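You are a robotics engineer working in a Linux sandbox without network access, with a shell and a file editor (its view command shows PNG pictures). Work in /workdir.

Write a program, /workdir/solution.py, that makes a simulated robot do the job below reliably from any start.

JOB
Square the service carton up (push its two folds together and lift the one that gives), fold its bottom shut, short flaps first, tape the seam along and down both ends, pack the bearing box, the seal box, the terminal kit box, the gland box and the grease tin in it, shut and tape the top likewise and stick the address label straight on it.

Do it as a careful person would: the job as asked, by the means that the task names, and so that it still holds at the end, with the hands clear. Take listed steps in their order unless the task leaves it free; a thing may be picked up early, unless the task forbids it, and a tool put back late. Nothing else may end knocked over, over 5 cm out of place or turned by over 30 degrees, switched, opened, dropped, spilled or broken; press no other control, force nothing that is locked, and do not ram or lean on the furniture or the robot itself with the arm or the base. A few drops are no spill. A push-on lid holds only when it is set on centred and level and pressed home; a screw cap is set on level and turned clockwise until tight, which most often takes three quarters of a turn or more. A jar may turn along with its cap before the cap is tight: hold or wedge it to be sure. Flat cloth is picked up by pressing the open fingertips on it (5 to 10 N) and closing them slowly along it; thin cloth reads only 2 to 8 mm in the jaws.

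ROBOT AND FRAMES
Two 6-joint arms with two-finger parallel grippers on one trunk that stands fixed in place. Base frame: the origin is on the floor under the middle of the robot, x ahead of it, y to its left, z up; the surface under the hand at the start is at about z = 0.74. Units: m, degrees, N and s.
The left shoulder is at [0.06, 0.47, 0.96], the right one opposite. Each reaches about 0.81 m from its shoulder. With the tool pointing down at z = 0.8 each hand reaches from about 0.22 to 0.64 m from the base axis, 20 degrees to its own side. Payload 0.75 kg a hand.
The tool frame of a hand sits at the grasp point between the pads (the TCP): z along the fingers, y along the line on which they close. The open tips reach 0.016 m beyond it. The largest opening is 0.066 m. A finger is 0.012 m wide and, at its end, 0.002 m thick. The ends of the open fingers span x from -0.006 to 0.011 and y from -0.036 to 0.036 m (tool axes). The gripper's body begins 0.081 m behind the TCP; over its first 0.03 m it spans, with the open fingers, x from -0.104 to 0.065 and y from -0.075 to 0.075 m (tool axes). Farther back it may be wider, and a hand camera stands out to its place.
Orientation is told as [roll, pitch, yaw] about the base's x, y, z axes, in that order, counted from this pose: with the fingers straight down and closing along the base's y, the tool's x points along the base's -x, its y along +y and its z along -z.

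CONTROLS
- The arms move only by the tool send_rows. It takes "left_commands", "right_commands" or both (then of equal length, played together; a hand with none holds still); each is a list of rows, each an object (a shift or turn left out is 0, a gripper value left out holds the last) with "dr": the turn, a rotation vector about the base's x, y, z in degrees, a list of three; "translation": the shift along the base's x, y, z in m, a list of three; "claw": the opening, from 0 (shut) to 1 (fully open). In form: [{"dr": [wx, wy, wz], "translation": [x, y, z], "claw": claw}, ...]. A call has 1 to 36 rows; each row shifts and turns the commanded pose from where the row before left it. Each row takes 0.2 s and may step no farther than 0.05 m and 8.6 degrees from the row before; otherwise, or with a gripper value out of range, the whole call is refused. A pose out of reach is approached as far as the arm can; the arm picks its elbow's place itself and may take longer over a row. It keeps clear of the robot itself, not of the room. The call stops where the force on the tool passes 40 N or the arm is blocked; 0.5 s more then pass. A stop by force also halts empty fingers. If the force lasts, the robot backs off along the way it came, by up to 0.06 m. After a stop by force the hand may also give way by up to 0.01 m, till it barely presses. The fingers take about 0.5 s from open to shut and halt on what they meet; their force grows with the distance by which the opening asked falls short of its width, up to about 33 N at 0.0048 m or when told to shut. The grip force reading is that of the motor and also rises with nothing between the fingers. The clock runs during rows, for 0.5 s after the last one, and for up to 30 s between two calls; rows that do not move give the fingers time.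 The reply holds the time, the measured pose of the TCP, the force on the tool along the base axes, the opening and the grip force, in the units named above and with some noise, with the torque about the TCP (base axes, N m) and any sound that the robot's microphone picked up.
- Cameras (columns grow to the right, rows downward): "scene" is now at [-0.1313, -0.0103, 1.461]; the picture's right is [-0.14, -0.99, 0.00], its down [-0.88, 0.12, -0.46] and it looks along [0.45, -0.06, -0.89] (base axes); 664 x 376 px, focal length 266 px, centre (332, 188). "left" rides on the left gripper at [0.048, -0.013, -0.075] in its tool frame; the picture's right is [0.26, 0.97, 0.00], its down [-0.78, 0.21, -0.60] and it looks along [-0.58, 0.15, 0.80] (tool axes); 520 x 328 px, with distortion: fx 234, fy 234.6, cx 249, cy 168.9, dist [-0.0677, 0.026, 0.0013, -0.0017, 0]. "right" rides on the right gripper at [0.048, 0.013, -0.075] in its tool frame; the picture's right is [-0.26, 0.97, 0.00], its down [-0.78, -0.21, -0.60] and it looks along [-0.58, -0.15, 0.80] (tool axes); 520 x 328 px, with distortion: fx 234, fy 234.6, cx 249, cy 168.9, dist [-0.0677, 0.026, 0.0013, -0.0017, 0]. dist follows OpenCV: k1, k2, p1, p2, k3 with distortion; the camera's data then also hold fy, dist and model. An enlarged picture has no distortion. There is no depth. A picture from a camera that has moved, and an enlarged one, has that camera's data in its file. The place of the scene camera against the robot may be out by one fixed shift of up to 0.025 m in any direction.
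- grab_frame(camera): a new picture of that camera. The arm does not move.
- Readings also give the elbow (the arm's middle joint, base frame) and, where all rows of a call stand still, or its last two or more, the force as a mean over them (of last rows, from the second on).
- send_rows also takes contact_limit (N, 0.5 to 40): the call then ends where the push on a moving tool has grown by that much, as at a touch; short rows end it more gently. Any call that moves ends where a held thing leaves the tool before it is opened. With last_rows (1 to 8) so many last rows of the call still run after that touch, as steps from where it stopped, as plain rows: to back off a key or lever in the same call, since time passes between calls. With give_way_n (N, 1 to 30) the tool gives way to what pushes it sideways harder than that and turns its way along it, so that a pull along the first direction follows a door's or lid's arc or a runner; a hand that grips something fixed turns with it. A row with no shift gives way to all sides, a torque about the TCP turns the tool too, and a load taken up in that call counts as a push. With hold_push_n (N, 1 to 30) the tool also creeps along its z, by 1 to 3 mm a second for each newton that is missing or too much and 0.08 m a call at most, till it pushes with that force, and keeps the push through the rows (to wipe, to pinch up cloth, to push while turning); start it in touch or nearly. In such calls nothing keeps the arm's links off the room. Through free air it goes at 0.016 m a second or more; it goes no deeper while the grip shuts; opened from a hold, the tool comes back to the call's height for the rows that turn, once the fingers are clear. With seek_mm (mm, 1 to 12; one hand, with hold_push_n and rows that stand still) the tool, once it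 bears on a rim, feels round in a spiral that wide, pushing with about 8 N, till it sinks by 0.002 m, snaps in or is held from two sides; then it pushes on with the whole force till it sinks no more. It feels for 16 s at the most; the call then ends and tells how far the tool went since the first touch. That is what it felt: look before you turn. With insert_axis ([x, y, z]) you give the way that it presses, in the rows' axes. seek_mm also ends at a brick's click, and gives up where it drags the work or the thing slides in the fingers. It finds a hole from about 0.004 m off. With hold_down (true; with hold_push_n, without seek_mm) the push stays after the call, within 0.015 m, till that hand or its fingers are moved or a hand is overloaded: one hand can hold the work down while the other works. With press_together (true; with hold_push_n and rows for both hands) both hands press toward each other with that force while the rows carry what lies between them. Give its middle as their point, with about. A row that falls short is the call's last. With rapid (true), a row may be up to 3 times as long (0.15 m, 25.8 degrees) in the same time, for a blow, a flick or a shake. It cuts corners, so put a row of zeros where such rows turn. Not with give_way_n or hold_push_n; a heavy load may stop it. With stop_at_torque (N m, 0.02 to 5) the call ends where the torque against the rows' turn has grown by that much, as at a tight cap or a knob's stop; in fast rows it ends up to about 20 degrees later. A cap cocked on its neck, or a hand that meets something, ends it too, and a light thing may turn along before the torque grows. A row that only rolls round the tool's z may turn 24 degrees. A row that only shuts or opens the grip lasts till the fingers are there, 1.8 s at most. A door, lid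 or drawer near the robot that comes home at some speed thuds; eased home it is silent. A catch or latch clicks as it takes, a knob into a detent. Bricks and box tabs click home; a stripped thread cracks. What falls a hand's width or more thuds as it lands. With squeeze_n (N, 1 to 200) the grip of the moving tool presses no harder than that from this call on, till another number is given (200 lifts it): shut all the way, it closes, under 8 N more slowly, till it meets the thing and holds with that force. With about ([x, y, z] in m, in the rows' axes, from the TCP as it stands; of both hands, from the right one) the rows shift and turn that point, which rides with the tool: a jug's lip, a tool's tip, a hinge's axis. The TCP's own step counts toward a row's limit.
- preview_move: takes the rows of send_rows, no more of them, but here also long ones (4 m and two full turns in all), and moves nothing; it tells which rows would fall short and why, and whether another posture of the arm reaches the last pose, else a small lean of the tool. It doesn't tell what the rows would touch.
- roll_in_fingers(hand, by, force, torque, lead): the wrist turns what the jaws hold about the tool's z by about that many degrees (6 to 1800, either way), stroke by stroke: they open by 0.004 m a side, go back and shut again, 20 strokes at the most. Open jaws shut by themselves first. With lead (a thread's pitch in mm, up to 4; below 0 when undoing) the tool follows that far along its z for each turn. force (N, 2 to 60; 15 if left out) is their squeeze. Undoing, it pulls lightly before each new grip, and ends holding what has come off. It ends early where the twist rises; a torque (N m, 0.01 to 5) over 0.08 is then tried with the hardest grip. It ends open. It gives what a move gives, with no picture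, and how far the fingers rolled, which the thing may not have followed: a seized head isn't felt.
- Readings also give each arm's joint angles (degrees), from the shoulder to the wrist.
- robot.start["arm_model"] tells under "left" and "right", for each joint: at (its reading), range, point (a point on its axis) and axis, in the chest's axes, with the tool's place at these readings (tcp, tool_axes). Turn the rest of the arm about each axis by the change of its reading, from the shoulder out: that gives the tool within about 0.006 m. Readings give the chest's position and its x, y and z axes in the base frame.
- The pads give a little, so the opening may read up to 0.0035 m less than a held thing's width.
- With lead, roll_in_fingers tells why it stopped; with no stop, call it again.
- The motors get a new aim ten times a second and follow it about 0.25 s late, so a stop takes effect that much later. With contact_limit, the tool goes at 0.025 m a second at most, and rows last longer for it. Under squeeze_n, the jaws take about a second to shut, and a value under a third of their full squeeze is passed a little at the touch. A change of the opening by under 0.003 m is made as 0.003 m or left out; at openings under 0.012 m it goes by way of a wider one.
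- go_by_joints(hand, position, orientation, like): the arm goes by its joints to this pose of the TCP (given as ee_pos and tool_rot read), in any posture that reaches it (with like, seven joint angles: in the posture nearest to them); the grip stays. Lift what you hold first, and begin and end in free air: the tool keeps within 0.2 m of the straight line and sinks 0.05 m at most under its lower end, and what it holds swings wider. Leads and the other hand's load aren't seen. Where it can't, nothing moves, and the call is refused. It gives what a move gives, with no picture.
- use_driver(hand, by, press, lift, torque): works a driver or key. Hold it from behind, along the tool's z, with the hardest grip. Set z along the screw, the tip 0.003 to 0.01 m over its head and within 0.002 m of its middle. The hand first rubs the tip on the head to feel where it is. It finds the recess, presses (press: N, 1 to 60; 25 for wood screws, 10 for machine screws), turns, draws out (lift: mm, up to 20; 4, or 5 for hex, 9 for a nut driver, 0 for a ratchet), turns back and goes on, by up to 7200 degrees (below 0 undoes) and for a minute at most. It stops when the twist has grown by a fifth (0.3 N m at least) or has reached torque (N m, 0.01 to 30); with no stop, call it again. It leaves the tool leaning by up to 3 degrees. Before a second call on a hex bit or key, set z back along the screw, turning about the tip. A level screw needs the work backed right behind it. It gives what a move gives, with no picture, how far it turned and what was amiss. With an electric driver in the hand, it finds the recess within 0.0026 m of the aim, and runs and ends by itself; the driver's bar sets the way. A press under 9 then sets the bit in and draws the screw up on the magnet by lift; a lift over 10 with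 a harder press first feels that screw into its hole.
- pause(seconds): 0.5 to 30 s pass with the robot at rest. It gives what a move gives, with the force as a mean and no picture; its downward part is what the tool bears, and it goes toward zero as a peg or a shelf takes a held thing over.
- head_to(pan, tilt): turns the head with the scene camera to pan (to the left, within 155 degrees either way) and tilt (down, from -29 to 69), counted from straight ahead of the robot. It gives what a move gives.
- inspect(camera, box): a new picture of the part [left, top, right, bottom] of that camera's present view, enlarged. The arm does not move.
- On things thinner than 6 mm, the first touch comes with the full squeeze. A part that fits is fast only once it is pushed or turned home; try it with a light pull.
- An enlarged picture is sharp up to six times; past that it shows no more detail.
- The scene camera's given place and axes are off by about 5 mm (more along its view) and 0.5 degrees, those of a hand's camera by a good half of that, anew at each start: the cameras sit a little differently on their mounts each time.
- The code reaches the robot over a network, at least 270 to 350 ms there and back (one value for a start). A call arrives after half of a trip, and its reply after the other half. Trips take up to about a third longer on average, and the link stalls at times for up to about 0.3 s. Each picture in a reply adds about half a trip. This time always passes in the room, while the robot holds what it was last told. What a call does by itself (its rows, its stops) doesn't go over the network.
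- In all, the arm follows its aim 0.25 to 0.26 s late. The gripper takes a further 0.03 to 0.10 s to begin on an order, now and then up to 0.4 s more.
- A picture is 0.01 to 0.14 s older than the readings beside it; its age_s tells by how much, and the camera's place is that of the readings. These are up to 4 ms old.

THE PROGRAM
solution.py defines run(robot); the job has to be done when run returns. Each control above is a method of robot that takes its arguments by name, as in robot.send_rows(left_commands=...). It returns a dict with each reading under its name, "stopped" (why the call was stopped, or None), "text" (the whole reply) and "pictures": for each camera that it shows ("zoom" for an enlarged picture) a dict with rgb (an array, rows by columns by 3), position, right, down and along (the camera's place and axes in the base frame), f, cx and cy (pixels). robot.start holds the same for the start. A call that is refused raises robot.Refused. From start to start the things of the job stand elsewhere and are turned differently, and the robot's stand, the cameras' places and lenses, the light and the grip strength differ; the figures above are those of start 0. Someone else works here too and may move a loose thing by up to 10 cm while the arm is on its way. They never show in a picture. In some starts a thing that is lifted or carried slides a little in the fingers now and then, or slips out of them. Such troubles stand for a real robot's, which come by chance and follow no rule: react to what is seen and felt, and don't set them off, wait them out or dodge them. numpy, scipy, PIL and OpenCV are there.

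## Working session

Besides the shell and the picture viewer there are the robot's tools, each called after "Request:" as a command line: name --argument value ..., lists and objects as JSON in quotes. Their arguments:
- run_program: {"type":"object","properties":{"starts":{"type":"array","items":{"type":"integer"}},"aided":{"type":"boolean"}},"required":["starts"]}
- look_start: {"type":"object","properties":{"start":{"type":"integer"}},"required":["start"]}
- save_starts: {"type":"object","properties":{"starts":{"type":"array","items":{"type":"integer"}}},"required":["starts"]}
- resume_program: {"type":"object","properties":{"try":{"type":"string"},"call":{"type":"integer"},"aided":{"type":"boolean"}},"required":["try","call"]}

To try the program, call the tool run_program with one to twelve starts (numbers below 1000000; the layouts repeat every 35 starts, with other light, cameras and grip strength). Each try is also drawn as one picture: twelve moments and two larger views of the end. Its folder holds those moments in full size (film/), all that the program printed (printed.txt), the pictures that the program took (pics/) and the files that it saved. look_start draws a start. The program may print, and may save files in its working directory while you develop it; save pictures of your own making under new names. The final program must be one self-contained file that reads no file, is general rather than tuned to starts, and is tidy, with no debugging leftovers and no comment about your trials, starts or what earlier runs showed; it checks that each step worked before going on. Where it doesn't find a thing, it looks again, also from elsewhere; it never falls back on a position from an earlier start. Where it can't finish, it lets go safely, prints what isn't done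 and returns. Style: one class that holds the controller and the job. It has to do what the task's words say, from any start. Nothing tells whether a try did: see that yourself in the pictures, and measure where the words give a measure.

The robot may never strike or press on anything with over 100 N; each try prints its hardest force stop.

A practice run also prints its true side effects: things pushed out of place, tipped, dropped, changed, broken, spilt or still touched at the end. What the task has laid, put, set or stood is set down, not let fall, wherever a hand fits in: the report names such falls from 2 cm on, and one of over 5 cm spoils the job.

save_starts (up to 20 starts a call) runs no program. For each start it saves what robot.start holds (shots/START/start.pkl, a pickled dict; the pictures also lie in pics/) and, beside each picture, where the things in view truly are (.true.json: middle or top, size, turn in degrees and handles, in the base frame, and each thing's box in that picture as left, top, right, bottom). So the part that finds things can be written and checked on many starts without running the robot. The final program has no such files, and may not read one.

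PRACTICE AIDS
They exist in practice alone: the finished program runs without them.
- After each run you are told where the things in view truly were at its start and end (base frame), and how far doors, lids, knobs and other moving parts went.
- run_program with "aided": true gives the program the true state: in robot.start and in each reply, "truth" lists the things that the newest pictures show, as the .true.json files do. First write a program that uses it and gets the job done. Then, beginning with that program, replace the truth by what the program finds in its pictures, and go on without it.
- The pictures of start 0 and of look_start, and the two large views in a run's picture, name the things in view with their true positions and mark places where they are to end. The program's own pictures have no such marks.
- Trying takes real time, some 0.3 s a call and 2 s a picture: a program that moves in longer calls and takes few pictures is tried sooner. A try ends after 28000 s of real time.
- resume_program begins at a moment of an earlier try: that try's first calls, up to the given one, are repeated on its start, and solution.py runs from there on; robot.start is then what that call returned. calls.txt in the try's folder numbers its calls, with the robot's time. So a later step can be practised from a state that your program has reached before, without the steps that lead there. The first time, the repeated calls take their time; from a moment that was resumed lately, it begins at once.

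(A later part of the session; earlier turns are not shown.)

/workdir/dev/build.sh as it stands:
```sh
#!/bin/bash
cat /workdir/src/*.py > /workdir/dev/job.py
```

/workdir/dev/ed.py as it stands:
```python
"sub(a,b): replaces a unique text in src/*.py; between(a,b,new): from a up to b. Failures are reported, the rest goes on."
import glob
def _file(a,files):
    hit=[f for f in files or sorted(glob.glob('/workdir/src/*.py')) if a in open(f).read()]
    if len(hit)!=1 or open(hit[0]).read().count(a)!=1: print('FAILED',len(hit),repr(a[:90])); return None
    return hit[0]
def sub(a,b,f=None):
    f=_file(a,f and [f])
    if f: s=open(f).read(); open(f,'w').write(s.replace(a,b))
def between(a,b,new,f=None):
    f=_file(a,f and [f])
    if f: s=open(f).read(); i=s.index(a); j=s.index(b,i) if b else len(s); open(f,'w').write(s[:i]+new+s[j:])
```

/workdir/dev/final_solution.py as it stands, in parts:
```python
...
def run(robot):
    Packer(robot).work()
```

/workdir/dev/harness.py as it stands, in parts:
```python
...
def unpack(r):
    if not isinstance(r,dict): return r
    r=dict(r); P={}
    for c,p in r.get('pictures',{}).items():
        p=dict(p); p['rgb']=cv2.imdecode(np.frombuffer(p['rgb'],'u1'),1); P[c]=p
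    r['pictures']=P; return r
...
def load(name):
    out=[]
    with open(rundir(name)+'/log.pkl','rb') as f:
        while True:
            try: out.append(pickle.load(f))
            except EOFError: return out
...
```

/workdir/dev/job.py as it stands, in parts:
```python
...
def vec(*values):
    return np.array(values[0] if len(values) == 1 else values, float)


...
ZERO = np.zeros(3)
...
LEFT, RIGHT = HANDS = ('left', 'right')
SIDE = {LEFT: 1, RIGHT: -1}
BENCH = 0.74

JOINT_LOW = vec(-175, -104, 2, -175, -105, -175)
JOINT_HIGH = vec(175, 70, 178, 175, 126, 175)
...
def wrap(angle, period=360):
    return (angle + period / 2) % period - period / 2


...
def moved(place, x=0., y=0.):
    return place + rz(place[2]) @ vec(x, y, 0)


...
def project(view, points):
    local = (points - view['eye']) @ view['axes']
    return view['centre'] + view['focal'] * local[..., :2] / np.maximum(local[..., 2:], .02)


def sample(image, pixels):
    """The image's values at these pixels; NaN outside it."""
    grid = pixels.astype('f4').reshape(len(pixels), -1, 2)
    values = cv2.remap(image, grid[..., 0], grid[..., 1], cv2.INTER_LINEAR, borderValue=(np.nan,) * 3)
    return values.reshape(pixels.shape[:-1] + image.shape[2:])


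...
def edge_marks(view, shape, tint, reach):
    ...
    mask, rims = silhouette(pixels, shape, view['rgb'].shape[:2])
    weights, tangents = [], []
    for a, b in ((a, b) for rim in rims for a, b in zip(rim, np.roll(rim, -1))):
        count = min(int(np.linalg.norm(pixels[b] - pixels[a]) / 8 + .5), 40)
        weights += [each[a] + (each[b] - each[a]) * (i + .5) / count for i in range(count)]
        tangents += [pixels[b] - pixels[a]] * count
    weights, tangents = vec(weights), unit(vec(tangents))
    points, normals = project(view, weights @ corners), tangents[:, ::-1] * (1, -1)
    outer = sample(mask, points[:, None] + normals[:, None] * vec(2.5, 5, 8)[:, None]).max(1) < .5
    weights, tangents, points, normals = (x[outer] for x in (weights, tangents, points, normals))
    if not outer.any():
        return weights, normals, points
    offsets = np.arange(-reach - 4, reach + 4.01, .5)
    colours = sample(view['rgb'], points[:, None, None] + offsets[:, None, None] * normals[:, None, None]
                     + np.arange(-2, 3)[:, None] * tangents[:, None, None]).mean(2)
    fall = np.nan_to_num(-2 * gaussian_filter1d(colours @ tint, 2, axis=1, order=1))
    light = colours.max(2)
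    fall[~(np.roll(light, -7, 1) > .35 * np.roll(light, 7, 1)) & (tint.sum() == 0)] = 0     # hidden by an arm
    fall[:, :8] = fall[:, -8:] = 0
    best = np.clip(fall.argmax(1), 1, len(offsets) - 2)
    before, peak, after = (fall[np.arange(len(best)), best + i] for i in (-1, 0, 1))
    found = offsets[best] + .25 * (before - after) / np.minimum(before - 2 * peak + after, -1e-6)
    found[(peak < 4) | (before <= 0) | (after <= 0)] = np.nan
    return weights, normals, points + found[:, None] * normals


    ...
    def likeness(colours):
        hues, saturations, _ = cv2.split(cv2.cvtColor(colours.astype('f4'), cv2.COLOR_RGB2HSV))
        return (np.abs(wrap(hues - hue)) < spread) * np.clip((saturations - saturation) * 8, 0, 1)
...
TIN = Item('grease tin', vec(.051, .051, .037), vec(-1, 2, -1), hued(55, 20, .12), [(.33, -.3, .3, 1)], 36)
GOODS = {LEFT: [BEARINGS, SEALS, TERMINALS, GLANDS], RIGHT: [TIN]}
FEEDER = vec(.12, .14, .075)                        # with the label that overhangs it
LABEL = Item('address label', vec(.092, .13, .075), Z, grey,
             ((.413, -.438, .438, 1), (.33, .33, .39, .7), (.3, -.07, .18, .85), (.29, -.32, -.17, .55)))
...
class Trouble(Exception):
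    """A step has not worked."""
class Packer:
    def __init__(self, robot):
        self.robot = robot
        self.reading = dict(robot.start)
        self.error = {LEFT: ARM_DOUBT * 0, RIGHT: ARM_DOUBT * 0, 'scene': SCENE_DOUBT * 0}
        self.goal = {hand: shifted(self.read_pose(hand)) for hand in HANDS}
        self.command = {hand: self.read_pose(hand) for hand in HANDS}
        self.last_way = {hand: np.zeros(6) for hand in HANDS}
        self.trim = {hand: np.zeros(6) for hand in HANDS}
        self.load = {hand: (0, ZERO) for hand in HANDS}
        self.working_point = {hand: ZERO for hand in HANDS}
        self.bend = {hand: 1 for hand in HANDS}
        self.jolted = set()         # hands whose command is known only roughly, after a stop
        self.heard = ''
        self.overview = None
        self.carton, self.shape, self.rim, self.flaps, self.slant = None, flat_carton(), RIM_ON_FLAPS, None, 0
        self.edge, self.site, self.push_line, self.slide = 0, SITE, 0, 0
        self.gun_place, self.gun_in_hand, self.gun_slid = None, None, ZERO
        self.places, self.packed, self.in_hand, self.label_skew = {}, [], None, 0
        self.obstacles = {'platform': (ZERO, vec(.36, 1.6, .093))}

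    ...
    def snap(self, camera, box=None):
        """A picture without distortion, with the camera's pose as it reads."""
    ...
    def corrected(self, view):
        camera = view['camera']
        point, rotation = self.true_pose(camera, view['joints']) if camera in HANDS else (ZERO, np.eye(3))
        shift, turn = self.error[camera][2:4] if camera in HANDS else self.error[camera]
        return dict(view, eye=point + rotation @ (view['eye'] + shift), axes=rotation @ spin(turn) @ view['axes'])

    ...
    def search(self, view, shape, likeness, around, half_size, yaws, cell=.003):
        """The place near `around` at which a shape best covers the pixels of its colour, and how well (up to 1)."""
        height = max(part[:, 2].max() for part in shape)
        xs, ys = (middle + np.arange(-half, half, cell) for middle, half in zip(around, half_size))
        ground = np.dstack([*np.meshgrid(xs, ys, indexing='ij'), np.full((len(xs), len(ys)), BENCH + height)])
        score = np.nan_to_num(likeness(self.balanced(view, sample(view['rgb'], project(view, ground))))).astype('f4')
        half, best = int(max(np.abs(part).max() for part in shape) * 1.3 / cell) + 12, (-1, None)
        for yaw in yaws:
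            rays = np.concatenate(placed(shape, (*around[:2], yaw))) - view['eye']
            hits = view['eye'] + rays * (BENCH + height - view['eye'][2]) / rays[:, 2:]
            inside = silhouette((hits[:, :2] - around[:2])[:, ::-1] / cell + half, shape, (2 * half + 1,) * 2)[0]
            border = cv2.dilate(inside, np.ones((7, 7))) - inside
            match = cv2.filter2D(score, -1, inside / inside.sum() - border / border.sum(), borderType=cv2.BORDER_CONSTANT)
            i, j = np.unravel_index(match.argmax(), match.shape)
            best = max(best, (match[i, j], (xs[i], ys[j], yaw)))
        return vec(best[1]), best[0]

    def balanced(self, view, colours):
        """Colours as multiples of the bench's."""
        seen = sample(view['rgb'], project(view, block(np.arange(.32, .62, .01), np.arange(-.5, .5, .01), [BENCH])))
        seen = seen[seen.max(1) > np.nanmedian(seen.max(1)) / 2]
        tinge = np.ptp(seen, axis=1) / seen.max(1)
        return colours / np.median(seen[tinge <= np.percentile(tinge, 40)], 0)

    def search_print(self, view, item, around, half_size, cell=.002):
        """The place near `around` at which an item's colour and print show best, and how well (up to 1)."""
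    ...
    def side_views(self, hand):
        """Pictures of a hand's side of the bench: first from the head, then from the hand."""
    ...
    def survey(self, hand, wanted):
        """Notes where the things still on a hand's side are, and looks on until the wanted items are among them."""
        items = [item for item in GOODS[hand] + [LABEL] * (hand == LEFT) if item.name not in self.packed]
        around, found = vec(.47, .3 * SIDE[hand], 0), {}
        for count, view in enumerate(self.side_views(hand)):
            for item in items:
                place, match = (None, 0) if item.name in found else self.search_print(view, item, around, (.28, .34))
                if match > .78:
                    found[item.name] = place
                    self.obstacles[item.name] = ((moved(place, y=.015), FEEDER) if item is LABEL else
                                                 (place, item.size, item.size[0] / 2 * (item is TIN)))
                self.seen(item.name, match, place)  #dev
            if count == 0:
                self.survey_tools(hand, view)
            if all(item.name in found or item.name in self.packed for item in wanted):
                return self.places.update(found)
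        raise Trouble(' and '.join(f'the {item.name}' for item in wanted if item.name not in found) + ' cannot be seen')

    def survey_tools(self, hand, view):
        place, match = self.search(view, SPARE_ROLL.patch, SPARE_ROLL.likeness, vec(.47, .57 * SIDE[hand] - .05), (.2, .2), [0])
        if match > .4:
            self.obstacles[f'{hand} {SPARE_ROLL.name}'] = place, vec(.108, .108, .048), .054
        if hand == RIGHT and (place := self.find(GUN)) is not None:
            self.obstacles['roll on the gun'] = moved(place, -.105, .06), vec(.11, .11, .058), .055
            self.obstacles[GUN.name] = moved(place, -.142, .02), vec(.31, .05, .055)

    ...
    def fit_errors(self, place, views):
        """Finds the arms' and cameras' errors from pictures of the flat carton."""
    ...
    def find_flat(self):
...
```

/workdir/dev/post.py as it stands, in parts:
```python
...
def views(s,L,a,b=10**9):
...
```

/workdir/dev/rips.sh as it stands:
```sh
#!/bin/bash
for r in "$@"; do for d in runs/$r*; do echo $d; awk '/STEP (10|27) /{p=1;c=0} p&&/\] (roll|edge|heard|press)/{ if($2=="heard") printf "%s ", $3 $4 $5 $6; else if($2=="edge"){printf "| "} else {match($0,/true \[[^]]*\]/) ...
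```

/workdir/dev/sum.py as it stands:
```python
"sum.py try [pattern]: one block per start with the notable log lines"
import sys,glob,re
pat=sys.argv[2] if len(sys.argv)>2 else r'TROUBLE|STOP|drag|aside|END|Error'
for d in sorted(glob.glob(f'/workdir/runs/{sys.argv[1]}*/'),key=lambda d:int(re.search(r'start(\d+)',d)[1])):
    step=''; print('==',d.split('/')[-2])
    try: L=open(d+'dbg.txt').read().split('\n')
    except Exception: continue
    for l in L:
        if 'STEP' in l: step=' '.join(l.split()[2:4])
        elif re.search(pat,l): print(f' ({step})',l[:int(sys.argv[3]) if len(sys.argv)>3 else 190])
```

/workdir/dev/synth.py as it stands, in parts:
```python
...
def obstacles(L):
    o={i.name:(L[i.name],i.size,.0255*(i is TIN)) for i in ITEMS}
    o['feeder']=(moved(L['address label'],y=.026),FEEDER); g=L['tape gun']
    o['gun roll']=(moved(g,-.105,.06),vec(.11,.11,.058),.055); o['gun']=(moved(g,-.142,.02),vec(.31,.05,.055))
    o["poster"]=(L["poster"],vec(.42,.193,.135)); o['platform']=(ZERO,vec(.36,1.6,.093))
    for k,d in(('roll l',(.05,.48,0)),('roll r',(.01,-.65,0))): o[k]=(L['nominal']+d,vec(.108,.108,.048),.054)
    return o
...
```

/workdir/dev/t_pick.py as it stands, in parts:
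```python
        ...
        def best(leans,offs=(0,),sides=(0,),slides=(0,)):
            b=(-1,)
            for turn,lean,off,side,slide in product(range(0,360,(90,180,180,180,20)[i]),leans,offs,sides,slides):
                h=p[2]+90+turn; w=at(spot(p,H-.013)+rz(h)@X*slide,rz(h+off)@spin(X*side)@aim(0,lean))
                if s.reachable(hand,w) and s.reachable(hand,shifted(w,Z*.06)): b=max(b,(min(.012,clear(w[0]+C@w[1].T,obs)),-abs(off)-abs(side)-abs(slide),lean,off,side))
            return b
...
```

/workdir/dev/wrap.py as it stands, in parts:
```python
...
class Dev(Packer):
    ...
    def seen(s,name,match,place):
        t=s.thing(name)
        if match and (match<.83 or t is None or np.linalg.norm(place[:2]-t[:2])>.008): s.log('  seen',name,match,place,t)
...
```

```bash
cd /workdir && cat > /tmp/e3.py <<'EOF'
from ed import *
sub("""BENCH = 0.74
""","""BENCH = 0.74
PLATFORM = vec(.36, 1.6, .093)                      # the robot's own, as a block on the bench's level
""")
sub("(ZERO, vec(.36, 1.6, .093))","(ZERO, PLATFORM)")
sub('''def sample(image, pixels):''','''def in_sight(view, pixels):
    """Whether these pixels are well clear of the platform, whose edge could pass for that of a thing behind it."""
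    rays = ((pixels - view['centre']) / view['focal']) @ view['axes'][:, :2].T + view['axes'][:, 2]
    ahead = view['eye'][0] + rays[..., 0] / rays[..., 2] * (BENCH + PLATFORM[2] - view['eye'][2])
    return (view['camera'] in HANDS) | (ahead > PLATFORM[0] / 2 + .03)


def sample(image, pixels):''')
sub("""    outer = sample(mask, points[:, None] + normals[:, None] * vec(2.5, 5, 8)[:, None]).max(1) < .5
""","""    outer = in_sight(view, points) & (sample(mask, points[:, None] + normals[:, None] * vec(2.5, 5, 8)[:, None]).max(1) < .5)
""")
sub("""    found[(peak < 4) | (before <= 0) | (after <= 0)] = np.nan
    return weights, normals, points + found[:, None] * normals
""","""    edges = points + found[:, None] * normals
    edges[(peak < 4) | (before <= 0) | (after <= 0) | ~in_sight(view, edges)] = np.nan
    return weights, normals, edges
""")
sub("""        score = np.nan_to_num(likeness(self.balanced(view, sample(view['rgb'], project(view, ground))))).astype('f4')
""","""        pixels = project(view, ground)
        score = np.nan_to_num(likeness(self.balanced(view, sample(view['rgb'], pixels)))).astype('f4')
        score = np.where(in_sight(view, pixels), score, np.maximum(score, .3))
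""")
between("""        around, found = vec(.47, .3 * SIDE[hand], 0), {}""","""        raise Trouble(' and '.join(""","""        around, best, found = vec(.47, .3 * SIDE[hand], 0), {item.name: (None, 0) for item in items}, {}
        for count, view in enumerate(self.side_views(hand)):
            for item in (item for item in items if item.name not in found):
                place, match = best[item.name] = max(best[item.name], self.search_print(view, item, around, (.28, .34)),
                                                     key=lambda fit: fit[1])
                if match > .78 - .025 * count:
                    found[item.name] = place
                    self.obstacles[item.name] = ((moved(place, y=.015), FEEDER) if item is LABEL else
                                                 (place, item.size, item.size[0] / 2 * (item is TIN)))
                self.seen(item.name, match, place)  #dev
            if count == 0:
                self.survey_tools(hand, view)
            if all(item.name in found or item.name in self.packed for item in wanted):
                return self.places.update(found)
""")
EOF
PYTHONPATH=dev python3 /tmp/e3.py; cp dev/job.py /tmp/job_old.py; dev/build.sh
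cat > dev/t_cal2.py <<'EOF'
"""t_cal2.py job.py runs: replays the calibration's pictures and compares the places found with the truth."""
import sys,glob,pickle,os; sys.path.insert(0,'/workdir/dev')
exec(open(sys.argv[1]).read()); exec(open('/workdir/dev/wrap.py').read())
def one(run):
    L=harness.load(run); n1=pickle.loads(pickle.load(open(run+'/check.pkl','rb'))[1])[0]
    class R: start=harness.unpack(L[0][2]); n=0; _quiet=10**9
    s=Packer(R); s.log=s.drawn=s.seen=lambda *a:None; views=[]; T={}
    def view(i):
        for e in L[:i+1]:
            if isinstance(e[2],dict): s.reading.update(e[2]); T.update({t['name']:t for t in e[2].get('truth') or []})
        r=harness.unpack(L[i][2]); s.call=lambda *a,**k:r
        return Packer.snap(s,L[i][1]['camera'])
    pics=[i for i in range(1,len(L)) if L[i][0] in('grab_frame','inspect')]; views=[view(i) for i in pics if i<=n1]
    s.snap=lambda *a:views[0]; place=s.find_flat(); c,sh=s.fit_errors(place,views[1:]); t=vec(*T['service carton']['centre'][:2],T['service carton']['yaw'])
    later=[i for i in pics if i>n1][:6]; errs=[]; gun=''
    v=s.corrected(view(later[0]))
    for it in GOODS[LEFT]:
        p,m=s.search_print(v,it,vec(.47,.3,0),(.28,.34))
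        if m>.7 and it.name in T: errs.append(p[:2]-T[it.name]['centre'][:2])
    return f"{run[14:]:12} flat {((place-t)[:2]*1e3).round()} fit {((c-t)[:2]*1e3).round()} share {sh[0]:.2f} scene {(s.error['scene'][0]*1e3).round()} items {(np.mean(errs,0)*1e3).round()}"
if __name__=='__main__':
    from multiprocessing import Pool
    for r in Pool(2).imap(one,[d for p in sys.argv[2:] for d in sorted(glob.glob(f'/workdir/runs/{p}*'))]): print(r)
EOF
export OMP_NUM_THREADS=1; time python3 dev/t_cal2.py dev/job.py 112 110_start11 110_start6 108_start9; python3 dev/t_cal2.py /tmp/job_old.py 112 110_start11 110_start6 108_start9
```

```text
112_start15  flat [8. 9.] fit [ 3. -3.] share 0.71 scene [  5.  -6. -18.] items [ 1. -4.]
112_start16  flat [6. 1.] fit [6. 2.] share 0.67 scene [  6.   2. -14.] items [4. 2.]
112_start17  flat [39.  5.] fit [1. 2.] share 1.00 scene [  7.   6. -37.] items [-1.  1.]
112_start18  flat [13. -6.] fit [-5. -3.] share 0.83 scene [  2.   3. -21.] items [-4. -3.]
112_start22  flat [0. 5.] fit [-9.  1.] share 0.85 scene [ -3.  -5. -15.] items [-8. -0.]
112_start3   flat [37. -8.] fit [-2. -2.] share 0.65 scene [  4.  -5. -28.] items [-2. -1.]
110_start11  flat [16. -1.] fit [ 2. -3.] share 0.95 scene [  7.  -3. -19.] items [ 1. -3.]
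110_start6   flat [ 39. -15.] fit [-2.  2.] share 0.83 scene [ 6. -2. -8.] items [-3.  2.]
108_start9   flat [32.  1.] fit [ 2. -2.] share 0.75 scene [  4.  -4. -19.] items [ 2. -2.]
112_start15  flat [8. 9.] fit [ 3. -3.] share 0.70 scene [  6.  -7. -17.] items [ 1. -4.]
112_start16  flat [6. 1.] fit [6. 2.] share 0.67 scene [  6.   2. -14.] items [4. 2.]
112_start17  flat [39.  5.] fit [3. 4.] share 0.51 scene [-39.  -0.   5.] items [ 1. 17.]
112_start18  flat [ 9. -2.] fit [-5. -3.] share 0.76 scene [  4.   5. -20.] items [-4. -2.]
112_start22  flat [0. 5.] fit [-9.  1.] share 0.85 scene [ -3.  -5. -15.] items [-8. -0.]
112_start3   flat [37. -8.] fit [-1. -2.] share 0.68 scene [-10. -15. -33.] items [-4.  0.]
110_start11  flat [16. -1.] fit [ 2. -3.] share 0.63 scene [ -6.   3. -21.] items [-14.  -4.]
110_start6   flat [ 39. -15.] fit [-2.  2.] share 0.75 scene [ 4. -1. -9.] items [-3.  2.]
108_start9   flat [32.  1.] fit [ 2. -2.] share 0.75 scene [  4.  -4. -19.] items [ 2. -2.]
real	1m10.662s
user	2m5.900s
sys	0m2.304s
```

```bash
cd /workdir && cat > /tmp/e4.py <<'EOF'
from ed import *
sub("""        pixels = project(view, ground)
        score = np.nan_to_num(likeness(self.balanced(view, sample(view['rgb'], pixels)))).astype('f4')
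        score = np.where(in_sight(view, pixels), score, np.maximum(score, .3))
""","""        score = np.nan_to_num(likeness(self.balanced(view, sample(view['rgb'], project(view, ground))))).astype('f4')
""")
EOF
PYTHONPATH=dev python3 /tmp/e4.py; python3 dev/go.py
```

```text
(no output)
```

Request:
run_program --starts '[16,17,19,20,23,24]' --aided true

```text
start 16: the program ran to its end; ended at 2264 s after 1146 calls; force stops 0; side effects: none; picture: runs/113_start16/film.png
truly, at the start (base frame, m): service carton middle [0.49, -0.065, 0.742], turned -90.0 degrees; bearing box middle [0.336, 0.121, 0.757], turned -9.0 degrees; service carton inside top [0.445, -0.065, 0.828], turned -90.0 degrees; seal box middle [0.593, 0.292, 0.752], turned -4.0 degrees; terminal kit box middle [0.491, 0.163, 0.758], turned -69.0 degrees; gland box middle [0.385, 0.31, 0.756], turned 14.0 degrees; grease tin middle [0.37, -0.42, 0.758], turned -90.0 degrees; address label middle [0.64, 0.18, 0.815], turned -90.0 degrees; service carton front bottom flap middle [0.396, -0.065, 0.742], turned to 0.0 degrees (shut 90.0, open 0.0); service carton left bottom flap middle [0.4, -0.03, 0.749], turned to 0.0 degrees (shut 90.0, open 0.0); service carton back bottom flap middle [0.396, -0.235, 0.752], turned to 0.0 degrees (shut 90.0, open 0.0); service carton left wall middle [0.49, -0.03, 0.749], turned to 2.0 degrees (shut 90.0, open 0.0); service carton back wall middle [0.49, -0.235, 0.752], turned to 178.0 degrees (shut 90.0, open 0.0); service carton left top flap middle [0.58, -0.03, 0.749], turned to 0.0 degrees (shut 90.0, open 0.0); service carton front top flap middle [0.584, -0.065, 0.742], turned to 0.0 degrees (shut 90.0, open 0.0); service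 carton back top flap middle [0.584, -0.235, 0.752], turned to 0.0 degrees (shut 90.0, open 0.0)
truly, at the end (base frame, m): service carton middle [0.337, -0.138, 0.792], turned 150.0 degrees; address label middle [0.357, -0.101, 0.845], turned -120.0 degrees; service carton front top flap middle [0.358, -0.1, 0.843], turned to 90.3 degrees (shut 90.0, open 0.0); service carton left top flap middle [0.45, -0.102, 0.839], turned to 90.0 degrees (shut 90.0, open 0.0); service carton right top flap middle [0.313, -0.025, 0.839], turned to 90.0 degrees (shut 90.0, open 0.0); service carton back top flap middle [0.405, -0.026, 0.843], turned to 89.8 degrees (shut 90.0, open 0.0); service carton left wall middle [0.487, -0.124, 0.792], turned to 90.9 degrees (shut 90.0, open 0.0); service carton right wall middle [0.276, -0.002, 0.792], turned to 90.9 degrees (shut 90.0, open 0.0); service carton back wall middle [0.426, 0.011, 0.792], turned to 89.1 degrees (shut 90.0, open 0.0)
truly, parts that move: service carton front bottom flap turns from 90 (shut) to 0 (open) degrees: 0 at the start, -0.6 to 90.3 on the way, 90 at the end; service carton left bottom flap turns from 90 (shut) to 0 (open) degrees: 0 at the start, -41.2 to 151.4 on the way, 89.7 at the end; service carton back bottom flap turns from 90 (shut) to 0 (open) degrees: 0 at the start, 0 to 90.3 on the way, 90 at the end; service carton left wall turns from 90 (shut) to 0 (open) degrees: 2 at the start, 2 to 135 on the way, 90.9 at the end; service carton back wall turns from 90 (shut) to 0 (open) degrees: 178 at the start, 45 to 178 on the way, 89.1 at the end; service carton left top flap turns from 90 (shut) to 0 (open) degrees: 0 at the start, -0.2 to 131.6 on the way, 90 at the end; service carton front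 top flap turns from 90 (shut) to 0 (open) degrees: 0 at the start, -72.8 to 90.3 on the way, 90.3 at the end; service carton back top flap turns from 90 (shut) to 0 (open) degrees: 0 at the start, -29 to 90.3 on the way, 89.8 at the end
TROUBLE 1 make_room a move was cut short (stopped in row 5 (left hand): the held thing left the tool; the commanded pose is now the measured one)
END 32

start 17: the program ran to its end; ended at 2027 s after 1045 calls; force stops 0; side effects: none; picture: runs/113_start17/film.png
truly, at the start (base frame, m): bearing box middle [0.266, 0.288, 0.757], turned -36.0 degrees; service carton inside top [0.289, 0.046, 0.828], turned -93.0 degrees; seal box middle [0.312, 0.442, 0.752], turned -83.0 degrees; terminal kit box middle [0.434, 0.249, 0.758], turned 91.0 degrees; gland box middle [0.402, 0.345, 0.756], turned 12.0 degrees; grease tin middle [0.242, -0.312, 0.758], turned -92.0 degrees; address label middle [0.551, 0.295, 0.815], turned -62.0 degrees; service carton back wall middle [0.325, -0.126, 0.752], turned to 178.0 degrees (shut 90.0, open 0.0); service carton left wall middle [0.335, 0.078, 0.749], turned to 2.0 degrees (shut 90.0, open 0.0); service carton front top flap middle [0.427, 0.039, 0.742], turned to 0.0 degrees (shut 90.0, open 0.0); service carton back top flap middle [0.419, -0.131, 0.752], turned to 0.0 degrees (shut 90.0, open 0.0); service carton left top flap middle [0.425, 0.074, 0.749], turned to 0.0 degrees (shut 90.0, open 0.0); service carton front bottom flap middle [0.24, 0.048, 0.742], turned to 0.0 degrees (shut 90.0, open 0.0); service carton back bottom flap middle [0.231, -0.122, 0.752], turned to 0.0 degrees (shut 90.0, open 0.0); service carton left bottom flap middle [0.245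, 0.083, 0.749], turned to 0.0 degrees (shut 90.0, open 0.0); label feeder middle [0.574, 0.307, 0.777], turned -62.0 degrees
truly, at the end (base frame, m): service carton middle [0.311, -0.132, 0.792], turned 153.0 degrees; address label middle [0.333, -0.091, 0.845], turned -117.0 degrees; service carton front top flap middle [0.331, -0.093, 0.843], turned to 90.3 degrees (shut 90.0, open 0.0); service carton left top flap middle [0.423, -0.09, 0.839], turned to 90.0 degrees (shut 90.0, open 0.0); service carton right top flap middle [0.282, -0.02, 0.839], turned to 90.0 degrees (shut 90.0, open 0.0); service carton back top flap middle [0.374, -0.017, 0.843], turned to 89.8 degrees (shut 90.0, open 0.0); red tape gun middle [0.421, -0.364, 0.769], turned 18.0 degrees; service carton left wall middle [0.461, -0.111, 0.792], turned to 91.1 degrees (shut 90.0, open 0.0); service carton back wall middle [0.394, 0.021, 0.792], turned to 88.9 degrees (shut 90.0, open 0.0); service carton right wall middle [0.244, 0.001, 0.792], turned to 91.1 degrees (shut 90.0, open 0.0)
truly, parts that move: service carton back wall turns from 90 (shut) to 0 (open) degrees: 178 at the start, 45 to 178 on the way, 88.9 at the end; service carton left wall turns from 90 (shut) to 0 (open) degrees: 2 at the start, 2 to 135 on the way, 91.1 at the end; service carton front top flap turns from 90 (shut) to 0 (open) degrees: 0 at the start, -73.2 to 90.3 on the way, 90.3 at the end; service carton back top flap turns from 90 (shut) to 0 (open) degrees: 0 at the start, -28.2 to 90.3 on the way, 89.8 at the end; service carton left top flap turns from 90 (shut) to 0 (open) degrees: 0 at the start, 0 to 131.7 on the way, 90 at the end; service carton front bottom flap turns from 90 (shut) to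 0 (open) degrees: 0 at the start, -0.3 to 90.3 on the way, 90 at the end; service carton back bottom flap turns from 90 (shut) to 0 (open) degrees: 0 at the start, 0 to 90.4 on the way, 90 at the end; service carton left bottom flap turns from 90 (shut) to 0 (open) degrees: 0 at the start, -39.5 to 151.5 on the way, 89.7 at the end
END 32

start 19: the program ran to its end; ended at 1098 s after 563 calls; force stops 0; side effects: none; picture: runs/113_start19/film.png
truly, at the start (base frame, m): bearing box middle [0.336, 0.16, 0.757], turned -115.0 degrees; service carton inside top [0.445, -0.015, 0.828], turned -90.0 degrees; seal box middle [0.446, 0.34, 0.752], turned -97.0 degrees; terminal kit box middle [0.421, 0.23, 0.758], turned 177.0 degrees; gland box middle [0.349, 0.268, 0.756], turned -179.0 degrees; grease tin middle [0.37, -0.37, 0.758], turned -90.0 degrees; address label middle [0.64, 0.23, 0.815], turned -90.0 degrees; service carton front bottom flap middle [0.396, -0.015, 0.742], turned to 0.0 degrees (shut 90.0, open 0.0); service carton left bottom flap middle [0.4, 0.02, 0.749], turned to 0.0 degrees (shut 90.0, open 0.0); service carton back bottom flap middle [0.396, -0.185, 0.752], turned to 0.0 degrees (shut 90.0, open 0.0); service carton left wall middle [0.49, 0.02, 0.749], turned to 2.0 degrees (shut 90.0, open 0.0); service carton back wall middle [0.49, -0.185, 0.752], turned to 178.0 degrees (shut 90.0, open 0.0); service carton left top flap middle [0.58, 0.02, 0.749], turned to 0.0 degrees (shut 90.0, open 0.0); service carton front top flap middle [0.584, -0.015, 0.742], turned to 0.0 degrees (shut 90.0, open 0.0); parcel tape roll middle [0.54, 0.465, 0.764], turned -90.0 degrees; service carton back top flap middle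 [0.584, -0.185, 0.752], turned to 0.0 degrees (shut 90.0, open 0.0)
truly, at the end (base frame, m): service carton middle [0.334, -0.125, 0.876], turned -30.0 degrees; bearing box middle [0.336, 0.16, 0.757], turned -115.0 degrees; service carton inside top [0.377, -0.05, 0.921], turned -30.0 degrees; seal box middle [0.446, 0.34, 0.752], turned -97.0 degrees; terminal kit box middle [0.421, 0.23, 0.758], turned 177.0 degrees; gland box middle [0.349, 0.268, 0.756], turned -179.0 degrees; grease tin middle [0.37, -0.37, 0.758], turned -90.0 degrees; address label middle [0.64, 0.23, 0.815], turned -90.0 degrees; service carton front bottom flap middle [0.356, -0.088, 0.927], turned to 90.2 degrees (shut 90.0, open 0.0); service carton right bottom flap middle [0.449, -0.09, 0.922], turned to 92.0 degrees (shut 90.0, open 0.0); service carton left bottom flap middle [0.311, -0.013, 0.922], turned to 92.1 degrees (shut 90.0, open 0.0); service carton back bottom flap middle [0.404, -0.015, 0.927], turned to 90.3 degrees (shut 90.0, open 0.0); service carton right wall middle [0.485, -0.112, 0.876], turned to 88.0 degrees (shut 90.0, open 0.0); service carton left wall middle [0.274, 0.009, 0.876], turned to 88.0 degrees (shut 90.0, open 0.0); service carton front top flap middle [0.334, -0.125, 0.783], turned to 0.3 degrees (shut 90.0, open 0.0); service carton back wall middle [0.425, 0.022, 0.876], turned to 92.0 degrees (shut 90.0, open 0.0)
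truly, parts that move: service carton front bottom flap turns from 90 (shut) to 0 (open) degrees: 0 at the start, -0.8 to 90.3 on the way, 90.2 at the end; service carton left bottom flap turns from 90 (shut) to 0 (open) degrees: 0 at the start, -41.6 to 151.8 on the way, 92.1 at the end; service carton back bottom flap turns from 90 (shut) to 0 (open) degrees: 0 at the start, 0 to 90.4 on the way, 90.3 at the end; service carton left wall turns from 90 (shut) to 0 (open) degrees: 2 at the start, 2 to 135 on the way, 88 at the end; service carton back wall turns from 90 (shut) to 0 (open) degrees: 178 at the start, 45 to 178 on the way, 92 at the end; service carton left top flap turns from 90 (shut) to 0 (open) degrees: 0 at the start, 0 to 0 on the way, -0 at the end; service carton front top flap turns from 90 (shut) to 0 (open) degrees: 0 at the start, -0.3 to 4.7 on the way, 0.3 at the end; service carton back top flap turns from 90 (shut) to 0 (open) degrees: 0 at the start, -2.6 to 3.3 on the way, 2.1 at the end
TROUBLE 12 check_tape the tape has a gap
TROUBLE 12 check_tape the tape has a gap

start 20: the program ran to its end; ended at 2088 s after 1077 calls; force stops 0; side effects: none; picture: runs/113_start20/film.png
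truly, at the start (base frame, m): service carton middle [0.355, -0.041, 0.742], turned -84.0 degrees; bearing box middle [0.331, 0.234, 0.757], turned 73.0 degrees; service carton inside top [0.311, -0.045, 0.828], turned -84.0 degrees; seal box middle [0.432, 0.267, 0.752], turned 83.0 degrees; terminal kit box middle [0.429, 0.152, 0.758], turned 171.0 degrees; gland box middle [0.322, 0.403, 0.756], turned -18.0 degrees; grease tin middle [0.255, -0.371, 0.758], turned -88.0 degrees; address label middle [0.557, 0.189, 0.815], turned -82.0 degrees; service carton left wall middle [0.351, -0.006, 0.749], turned to 2.0 degrees (shut 90.0, open 0.0); service carton front bottom flap middle [0.262, -0.051, 0.742], turned to 0.0 degrees (shut 90.0, open 0.0); service carton left bottom flap middle [0.262, -0.015, 0.749], turned to 0.0 degrees (shut 90.0, open 0.0); service carton back wall middle [0.373, -0.21, 0.752], turned to 178.0 degrees (shut 90.0, open 0.0); service carton left top flap middle [0.441, 0.003, 0.749], turned to 0.0 degrees (shut 90.0, open 0.0); service carton front top flap middle [0.448, -0.031, 0.742], turned to 0.0 degrees (shut 90.0, open 0.0); service carton back bottom flap middle [0.279, -0.22, 0.752], turned to 0.0 degrees (shut 90.0, open 0.0); service carton back top flap middle [0.466, -0.2, 0.752], turned to 0.0 degrees (shut 90.0, open 0.0)
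truly, at the end (base frame, m): service carton middle [0.318, -0.136, 0.792], turned 153.0 degrees; address label middle [0.341, -0.097, 0.845], turned -118.0 degrees; service carton front top flap middle [0.338, -0.097, 0.843], turned to 90.3 degrees (shut 90.0, open 0.0); service carton left top flap middle [0.429, -0.094, 0.839], turned to 90.0 degrees (shut 90.0, open 0.0); service carton right top flap middle [0.289, -0.024, 0.839], turned to 90.0 degrees (shut 90.0, open 0.0); service carton back top flap middle [0.38, -0.021, 0.843], turned to 89.9 degrees (shut 90.0, open 0.0); service carton left wall middle [0.468, -0.115, 0.792], turned to 91.0 degrees (shut 90.0, open 0.0); service carton right wall middle [0.251, -0.003, 0.792], turned to 91.0 degrees (shut 90.0, open 0.0); service carton back wall middle [0.4, 0.017, 0.792], turned to 89.0 degrees (shut 90.0, open 0.0); parcel tape roll middle [0.44, 0.465, 0.764], turned -90.0 degrees; red tape gun middle [0.502, -0.417, 0.769], turned 9.0 degrees
truly, parts that move: service carton left wall turns from 90 (shut) to 0 (open) degrees: 2 at the start, 2 to 135 on the way, 91 at the end; service carton front bottom flap turns from 90 (shut) to 0 (open) degrees: 0 at the start, -0.4 to 90.3 on the way, 89.7 at the end; service carton left bottom flap turns from 90 (shut) to 0 (open) degrees: 0 at the start, -39.7 to 151.6 on the way, 89.7 at the end; service carton back wall turns from 90 (shut) to 0 (open) degrees: 178 at the start, 45 to 178 on the way, 89 at the end; service carton left top flap turns from 90 (shut) to 0 (open) degrees: 0 at the start, -0.1 to 131.7 on the way, 90 at the end; service carton front top flap turns from 90 (shut) to 0 (open) degrees: 0 at the start, -73 to 90.3 on the way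, 90.3 at the end; service carton back bottom flap turns from 90 (shut) to 0 (open) degrees: 0 at the start, 0 to 90.4 on the way, 90 at the end; service carton back top flap turns from 90 (shut) to 0 (open) degrees: 0 at the start, -28.3 to 90.3 on the way, 89.9 at the end
END 32

start 23: the program ran to its end; ended at 1966 s after 1025 calls; force stops 0; side effects: none; picture: runs/113_start23/film.png
truly, at the start (base frame, m): service carton middle [0.39, 0.035, 0.742], turned -90.0 degrees; bearing box middle [0.262, 0.295, 0.757], turned 37.0 degrees; service carton inside top [0.345, 0.035, 0.828], turned -90.0 degrees; seal box middle [0.309, 0.405, 0.752], turned 7.0 degrees; terminal kit box middle [0.358, 0.211, 0.758], turned 73.0 degrees; gland box middle [0.444, 0.39, 0.756], turned -108.0 degrees; grease tin middle [0.27, -0.32, 0.758], turned -90.0 degrees; address label middle [0.54, 0.28, 0.815], turned -90.0 degrees; label feeder middle [0.566, 0.28, 0.777], turned -90.0 degrees; parcel tape roll middle [0.44, 0.515, 0.764], turned -90.0 degrees; service carton front bottom flap middle [0.296, 0.035, 0.742], turned to 0.0 degrees (shut 90.0, open 0.0); service carton left bottom flap middle [0.3, 0.07, 0.749], turned to 0.0 degrees (shut 90.0, open 0.0); service carton back bottom flap middle [0.296, -0.135, 0.752], turned to 0.0 degrees (shut 90.0, open 0.0); service carton left wall middle [0.39, 0.07, 0.749], turned to 2.0 degrees (shut 90.0, open 0.0); service carton back wall middle [0.39, -0.135, 0.752], turned to 178.0 degrees (shut 90.0, open 0.0); service carton left top flap middle [0.48, 0.07, 0.749], turned to 0.0 degrees (shut 90.0, open 0.0)
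truly, at the end (base frame, m): service carton middle [0.31, -0.135, 0.792], turned 153.0 degrees; address label middle [0.33, -0.095, 0.845], turned -118.0 degrees; service carton front top flap middle [0.33, -0.097, 0.843], turned to 90.2 degrees (shut 90.0, open 0.0); service carton left top flap middle [0.422, -0.094, 0.839], turned to 90.0 degrees (shut 90.0, open 0.0); service carton right top flap middle [0.281, -0.023, 0.839], turned to 90.0 degrees (shut 90.0, open 0.0); service carton back top flap middle [0.373, -0.021, 0.843], turned to 89.8 degrees (shut 90.0, open 0.0); service carton left wall middle [0.46, -0.115, 0.792], turned to 91.0 degrees (shut 90.0, open 0.0); red tape gun middle [0.421, -0.387, 0.769], turned 22.0 degrees; service carton right wall middle [0.243, -0.002, 0.792], turned to 91.0 degrees (shut 90.0, open 0.0); service carton back wall middle [0.393, 0.018, 0.792], turned to 89.0 degrees (shut 90.0, open 0.0); label feeder middle [0.566, 0.28, 0.777], turned -90.0 degrees
truly, parts that move: service carton front bottom flap turns from 90 (shut) to 0 (open) degrees: 0 at the start, -0.5 to 90.4 on the way, 90 at the end; service carton left bottom flap turns from 90 (shut) to 0 (open) degrees: 0 at the start, -39.8 to 151.9 on the way, 89.7 at the end; service carton back bottom flap turns from 90 (shut) to 0 (open) degrees: 0 at the start, -0.2 to 90.3 on the way, 90 at the end; service carton left wall turns from 90 (shut) to 0 (open) degrees: 2 at the start, 2 to 135 on the way, 91 at the end; service carton back wall turns from 90 (shut) to 0 (open) degrees: 178 at the start, 45 to 178 on the way, 89 at the end; service carton left top flap turns from 90 (shut) to 0 (open) degrees: 0 at the start, -0.1 to 131.7 on the way, 90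 at the end; service carton front top flap turns from 90 (shut) to 0 (open) degrees: 0 at the start, -73.4 to 90.3 on the way, 90.2 at the end; service carton back top flap turns from 90 (shut) to 0 (open) degrees: 0 at the start, -28.5 to 90.3 on the way, 89.8 at the end
END 32

start 24: the program ran to its end; ended at 1953 s after 1018 calls; force stops 0; side effects: none; picture: runs/113_start24/film.png
truly, at the start (base frame, m): service carton middle [0.44, 0.035, 0.742], turned -90.0 degrees; bearing box middle [0.306, 0.25, 0.757], turned -36.0 degrees; service carton inside top [0.395, 0.035, 0.828], turned -90.0 degrees; seal box middle [0.38, 0.42, 0.752], turned 178.0 degrees; terminal kit box middle [0.487, 0.212, 0.758], turned -152.0 degrees; gland box middle [0.3, 0.353, 0.756], turned 10.0 degrees; grease tin middle [0.32, -0.32, 0.758], turned -90.0 degrees; address label middle [0.59, 0.28, 0.815], turned -90.0 degrees; service carton front bottom flap middle [0.346, 0.035, 0.742], turned to 0.0 degrees (shut 90.0, open 0.0); service carton left bottom flap middle [0.35, 0.07, 0.749], turned to 0.0 degrees (shut 90.0, open 0.0); service carton back bottom flap middle [0.346, -0.135, 0.752], turned to 0.0 degrees (shut 90.0, open 0.0); service carton left wall middle [0.44, 0.07, 0.749], turned to 2.0 degrees (shut 90.0, open 0.0); service carton back wall middle [0.44, -0.135, 0.752], turned to 178.0 degrees (shut 90.0, open 0.0); service carton left top flap middle [0.53, 0.07, 0.749], turned to 0.0 degrees (shut 90.0, open 0.0); service carton front top flap middle [0.534, 0.035, 0.742], turned to 0.0 degrees (shut 90.0, open 0.0); label feeder middle [0.616, 0.28, 0.777], turned -90.0 degrees
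truly, at the end (base frame, m): service carton middle [0.312, -0.139, 0.792], turned 152.0 degrees; address label middle [0.333, -0.099, 0.845], turned -117.0 degrees; service carton front top flap middle [0.332, -0.1, 0.843], turned to 90.2 degrees (shut 90.0, open 0.0); service carton left top flap middle [0.423, -0.098, 0.839], turned to 89.9 degrees (shut 90.0, open 0.0); service carton right top flap middle [0.283, -0.027, 0.839], turned to 89.9 degrees (shut 90.0, open 0.0); service carton back top flap middle [0.375, -0.025, 0.843], turned to 89.8 degrees (shut 90.0, open 0.0); service carton left wall middle [0.461, -0.119, 0.792], turned to 91.0 degrees (shut 90.0, open 0.0); red tape gun middle [0.469, -0.393, 0.769], turned 16.0 degrees; service carton right wall middle [0.245, -0.006, 0.792], turned to 91.0 degrees (shut 90.0, open 0.0); service carton back wall middle [0.395, 0.014, 0.792], turned to 89.0 degrees (shut 90.0, open 0.0)
truly, parts that move: service carton front bottom flap turns from 90 (shut) to 0 (open) degrees: 0 at the start, -0.2 to 90.3 on the way, 90 at the end; service carton left bottom flap turns from 90 (shut) to 0 (open) degrees: 0 at the start, -39 to 151.8 on the way, 89.7 at the end; service carton back bottom flap turns from 90 (shut) to 0 (open) degrees: 0 at the start, 0 to 90.3 on the way, 90 at the end; service carton left wall turns from 90 (shut) to 0 (open) degrees: 2 at the start, 2 to 135 on the way, 91 at the end; service carton back wall turns from 90 (shut) to 0 (open) degrees: 178 at the start, 45 to 178 on the way, 89 at the end; service carton left top flap turns from 90 (shut) to 0 (open) degrees: 0 at the start, -0.2 to 131.6 on the way, 89.9 at the end; service carton front top flap turns from 90 (shut)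 to 0 (open) degrees: 0 at the start, -73.4 to 90.3 on the way, 90.2 at the end; service carton back top flap turns from 90 (shut) to 0 (open) degrees: 0 at the start, -28.3 to 90.3 on the way, 89.8 at the end
END 32
```

```bash
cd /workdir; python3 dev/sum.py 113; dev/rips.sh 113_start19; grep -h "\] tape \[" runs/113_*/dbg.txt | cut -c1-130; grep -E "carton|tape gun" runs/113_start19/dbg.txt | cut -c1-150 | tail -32
```

```text
== 113_start16
 (1 make_room) [52] drag [496m -63m -89.6] [466m -38m -90]
 (1 make_room) [70] aside bearing box [340m 124m 351.9] [481m 260m -116.5] [270 20 0 0 0] [90 20 0 0 0]
 (1 make_room) [82] STOP stopped in row 5 (left hand): the held thing left the tool; the commanded pose is now the measured one []
 (1 make_room) [82] TROUBLE a move was cut short (stopped in row 5 (left hand): the held thing left the tool; the commanded pose is now the measured one) [1019 1735 1634 551]
 (1 make_room) [103] aside bearing box [340m 124m 352.6] [481m 260m -116.5] [270 20 0 0 0] [90 20 0 0 0]
 (18 pack_terminals) [651] aside terminal kit box [491m 165m 291.7] [501m 280m -113.3] [270 10 0 0 0] [90 10 0 0 0]
 (18 pack_terminals) [654] TROUBLE in fetch the terminal kit box is not where it was
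 (18 pack_terminals) [664] aside terminal kit box [526m 115m 288] [501m 280m -113.3] [90 0 0 -20 12m] [90 0 0 0 0]
 (31 stick_label) [1146] END t 2259.8
== 113_start17
 (17 pack_seals) [516] aside seal box [305m 447m 277.1] [309m 280m -157.3] [90 0 0 0 0] [90 0 0 0 0]
 (31 stick_label) [1045] END t 2023.6
== 113_start19
 (1 make_room) [52] drag [490m -14m -89.4] [460m -14m -89.4]
 (12 check_tape) [406] TROUBLE the tape has a gap [1454]
 (12 check_tape) [562] TROUBLE the tape has a gap [1454]
== 113_start20
 (18 pack_terminals) [540] aside terminal kit box [419m 151m 171.2] [413m 280m -148.3] [90 30 20 0 0] [90 30 0 0 0]
 (18 pack_terminals) [547] TROUBLE in fetch the fingers do not get down beside the terminal kit box
 (18 pack_terminals) [553] aside terminal kit box [423m 150m 171.2] [413m 280m -148.3] [90 30 20 0 0] [90 30 0 0 0]
 (18 pack_terminals) [560] TROUBLE in fetch the fingers do not get down beside the terminal kit box
 (18 pack_terminals) [566] aside terminal kit box [429m 149m 171.9] [413m 280m -148.3] [90 30 20 0 0] [90 30 0 0 0]
 (18 pack_terminals) [573] TROUBLE in fetch the fingers do not get down beside the terminal kit box
 (18 pack_terminals) [579] aside terminal kit box [433m 147m 171.5] [413m 280m -118.3] [90 20 0 20 -12m] [90 20 0 0 0]
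 (31 stick_label) [1077] END t 2084.6
== 113_start23
 (1 make_room) [52] drag [388m 33m -89.5] [358m 3m -90]
 (31 stick_label) [1025] END t 1962.2
== 113_start24
 (1 make_room) [51] drag [441m 38m -89.6] [411m 38m -89.6]
 (31 stick_label) [1018] END t 1949.1
runs/113_start19
| rip (4m 4.2 w3 h-46) rip (4m 3.8 w1 h-30) rip (4m 3.4 w4 h-10) | rip .3 rip .2 rip .2 rip .3 rip rip .2 rip .-1 rip .-1 rip,rip .-2 rip .-2 rip .-1 | | rip (4m 4.2 w7 h-1) rip (4m 3.5 w9 h-21) rip (4m 3.4 w9 h-40) (2m 4.3 w8 h-44) (2m 3 w7 h-46) snap (2m 2.9 w3 h-47) 
| rip (4m 3.7 w-1 h-46) rip (4m 3.2 w-2 h-30) rip (4m 3.1 w-0 h-8) | rip .-7 rip .-6 rip rip .-4 rip .-7 rip .1 rip .-1 rip .0 rip,rip .0 rip .-0 rip .-0 | | rip (4m 3.8 w8 h-13) rip (4m 3.9 w9 h-26) rip (4m 3 w8 h-43) (2m 3.6 w8 h-46) (2m 2.8 w7 h-48) snap (2m 2.8 w5 h-48) 
[472] tape [601m 622m 634m 649m 633m 616m 643m 606m 586m 559m 566m 579m 567m 575m 566m 439m 450m 452m]
[1098] tape [625m 651m 642m 647m 647m 656m 654m 627m 595m 618m 605m 588m 581m 585m 568m 481m 489m 511m]
[385] tape [614m 582m 533m 516m 509m 509m 512m 502m 478m 480m 479m 474m 476m 469m 479m 393m 414m 410m]
[996] tape [609m 595m 577m 556m 549m 538m 536m 527m 528m 536m 536m 520m 489m 484m 485m 415m 425m 441m]
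[406] tape [667m 708m 677m 620m 615m 614m 607m 581m 560m 567m 557m 537m 486m 476m 446m 643m 412m 421m]
[562] tape [692m 718m 714m 627m 613m 617m 596m 594m 570m 568m 551m 531m 485m 475m 471m 703m 404m 416m]
[365] tape [587m 600m 601m 598m 585m 580m 568m 549m 539m 522m 510m 498m 485m 482m 469m 476m 492m 482m]
[1029] tape [594m 592m 569m 638m 634m 617m 604m 596m 577m 575m 558m 540m 526m 509m 501m 460m 473m 509m]
[391] tape [503m 503m 493m 451m 461m 454m 461m 457m 449m 441m 431m 436m 425m 421m 423m 418m 450m 456m]
[975] tape [488m 492m 500m 464m 461m 451m 453m 455m 445m 437m 461m 466m 449m 428m 417m 473m 491m 540m]
[387] tape [666m 674m 625m 528m 527m 521m 525m 518m 503m 490m 490m 488m 466m 478m 469m 411m 419m 427m]
[969] tape [657m 667m 652m 548m 550m 542m 536m 526m 518m 512m 538m 528m 503m 491m 470m 436m 451m 465m]
[139] carton [451m -49m -87.3 -2.1] [269m 567m 846m] | [450m -49m 742m -88 0] rw=93
[145] tape gun [671m -467m 10.2] 604m 768m | [514m -436m 769m 10 0]
[164] carton [404m -29m -90 -20 -20 846m -1.3] [605m 610m 832m] | [404m -30m 921m -90 90] lb=-20 rb=-19 rw=89
[204] carton [406m -29m -89.1 89.9 89.5 -1.6 1.9] [472m 589m 655m] | [403m -27m 921m -89 90] lb=93 rb=93 rw=88
[219] carton [397m -59m -31.4 90.1 89.4 -1.4 224m] [495m 603m 782m] | [392m -58m 921m -32 90] ft=1 lb=92 rb=92 rw=88
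[234] carton [378m -59m -29.9 90.2 89.4 -1.6 -1.4] [569m 633m 843m] | [372m -57m 921m -31 90] lb=92 rb=92 rw=88
[264] carton [378m -57m -29.7 90.4 87.7 48.5 47.9] [552m 712m 835m] | [373m -56m 921m -30 90] bb=48 fb=48 ft=1 lb=92 rb=92 rw=88
[280] carton [376m -56m -29.5] [482m 482m] | [371m -60m 921m -30 90] bb=90 fb=90 ft=5 lb=92 rb=92 rw=88
[283] tape gun [670m -464m 10.4] 617m 697m | [514m -436m 769m 10 0]
[287] tape gun [670m -464m 10.3] 617m 707m | [514m -436m 769m 10 0]
[290] tape gun [665m -458m 10.3] 891m | [514m -436m 769m 10 0]
[301] tape gun [-1m 1m -2m 578m -279m -1.3] 609m | [461m -304m 1045m 79 91]
[304] tape gun [-0m -0m 0m -28m -7m -91m] 655m | [576m -172m 1 148 91]
[319] tape gun [1m -0m 0m 73m 827m 2] 667m | [528m -144m 1084m 127 92]
[339] tape gun [-1m 1m -0m 57m -1042m -2.4] 659m | [466m -112m 1073m 152 90]
[355] tape gun [-0m 0m 0m -58m -862m -843m] 169m | [144m 73m 1025m -29 90]
[361] tape gun [-1m 0m 0m -36m -1.5 -1.8] 178m | [148m 72m 1012m -28 91]
[385] tape gun [4m -0m -0m 102m 2 -469m] 652m | [163m -117m 1113m -24 93]
[402] carton [381m -55m -29.2 90 89.7 88 88.6] [500m 712m 770m] | [376m -53m 921m -30 90] bb=90 bt=2 fb=90 lb=92 rb=92 rw=88
[419] carton [381m -55m -29.3] [532m 705m 719m] | [376m -53m 921m -30 90] bb=90 bt=2 fb=90 lb=92 rb=92 rw=88
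[435] carton [381m -51m -29.8] [414m 414m] | [378m -50m 921m -30 90] bb=90 bt=2 fb=90 lb=92 rb=92 rw=88
[438] tape gun [670m -449m 14.3] 624m 950m | [516m -434m 769m 15 0]
[442] tape gun [670m -449m 14.3] 625m 940m | [516m -434m 769m 15 0]
[445] tape gun [668m -444m 15] 947m | [516m -434m 769m 15 0]
[457] tape gun [-1m 1m -1m 221m -123m -1195m] 591m | [460m -304m 1044m 69 91]
[460] tape gun [0m -0m -0m 82m 56m -148m] 648m | [580m -167m 1 146 91]
[475] tape gun [1m -1m 0m -35m 1.6 2.6] 744m | [534m -139m 1084m 117 92]
[497] tape gun [-1m 0m 0m -29m -1060m -2.6] 545m | [469m -105m 1072m 155 89]
[512] tape gun [-0m -0m 0m -25m -1054m -449m] 125m | [151m 79m 1026m -30 91]
[518] tape gun [-0m -0m 0m 9m -508m -603m] 80m | [155m 79m 1012m -28 91]
[542] tape gun [3m 0m 1m -3m 1.3 -1.6] 632m | [170m -113m 1113m -26 92]
[558] carton [382m -51m -29.3 90 89.7 88 88.5] [559m 682m 697m] | [377m -50m 921m -30 90] bb=90 bt=2 fb=90 lb=92 rb=92 rw=88
```

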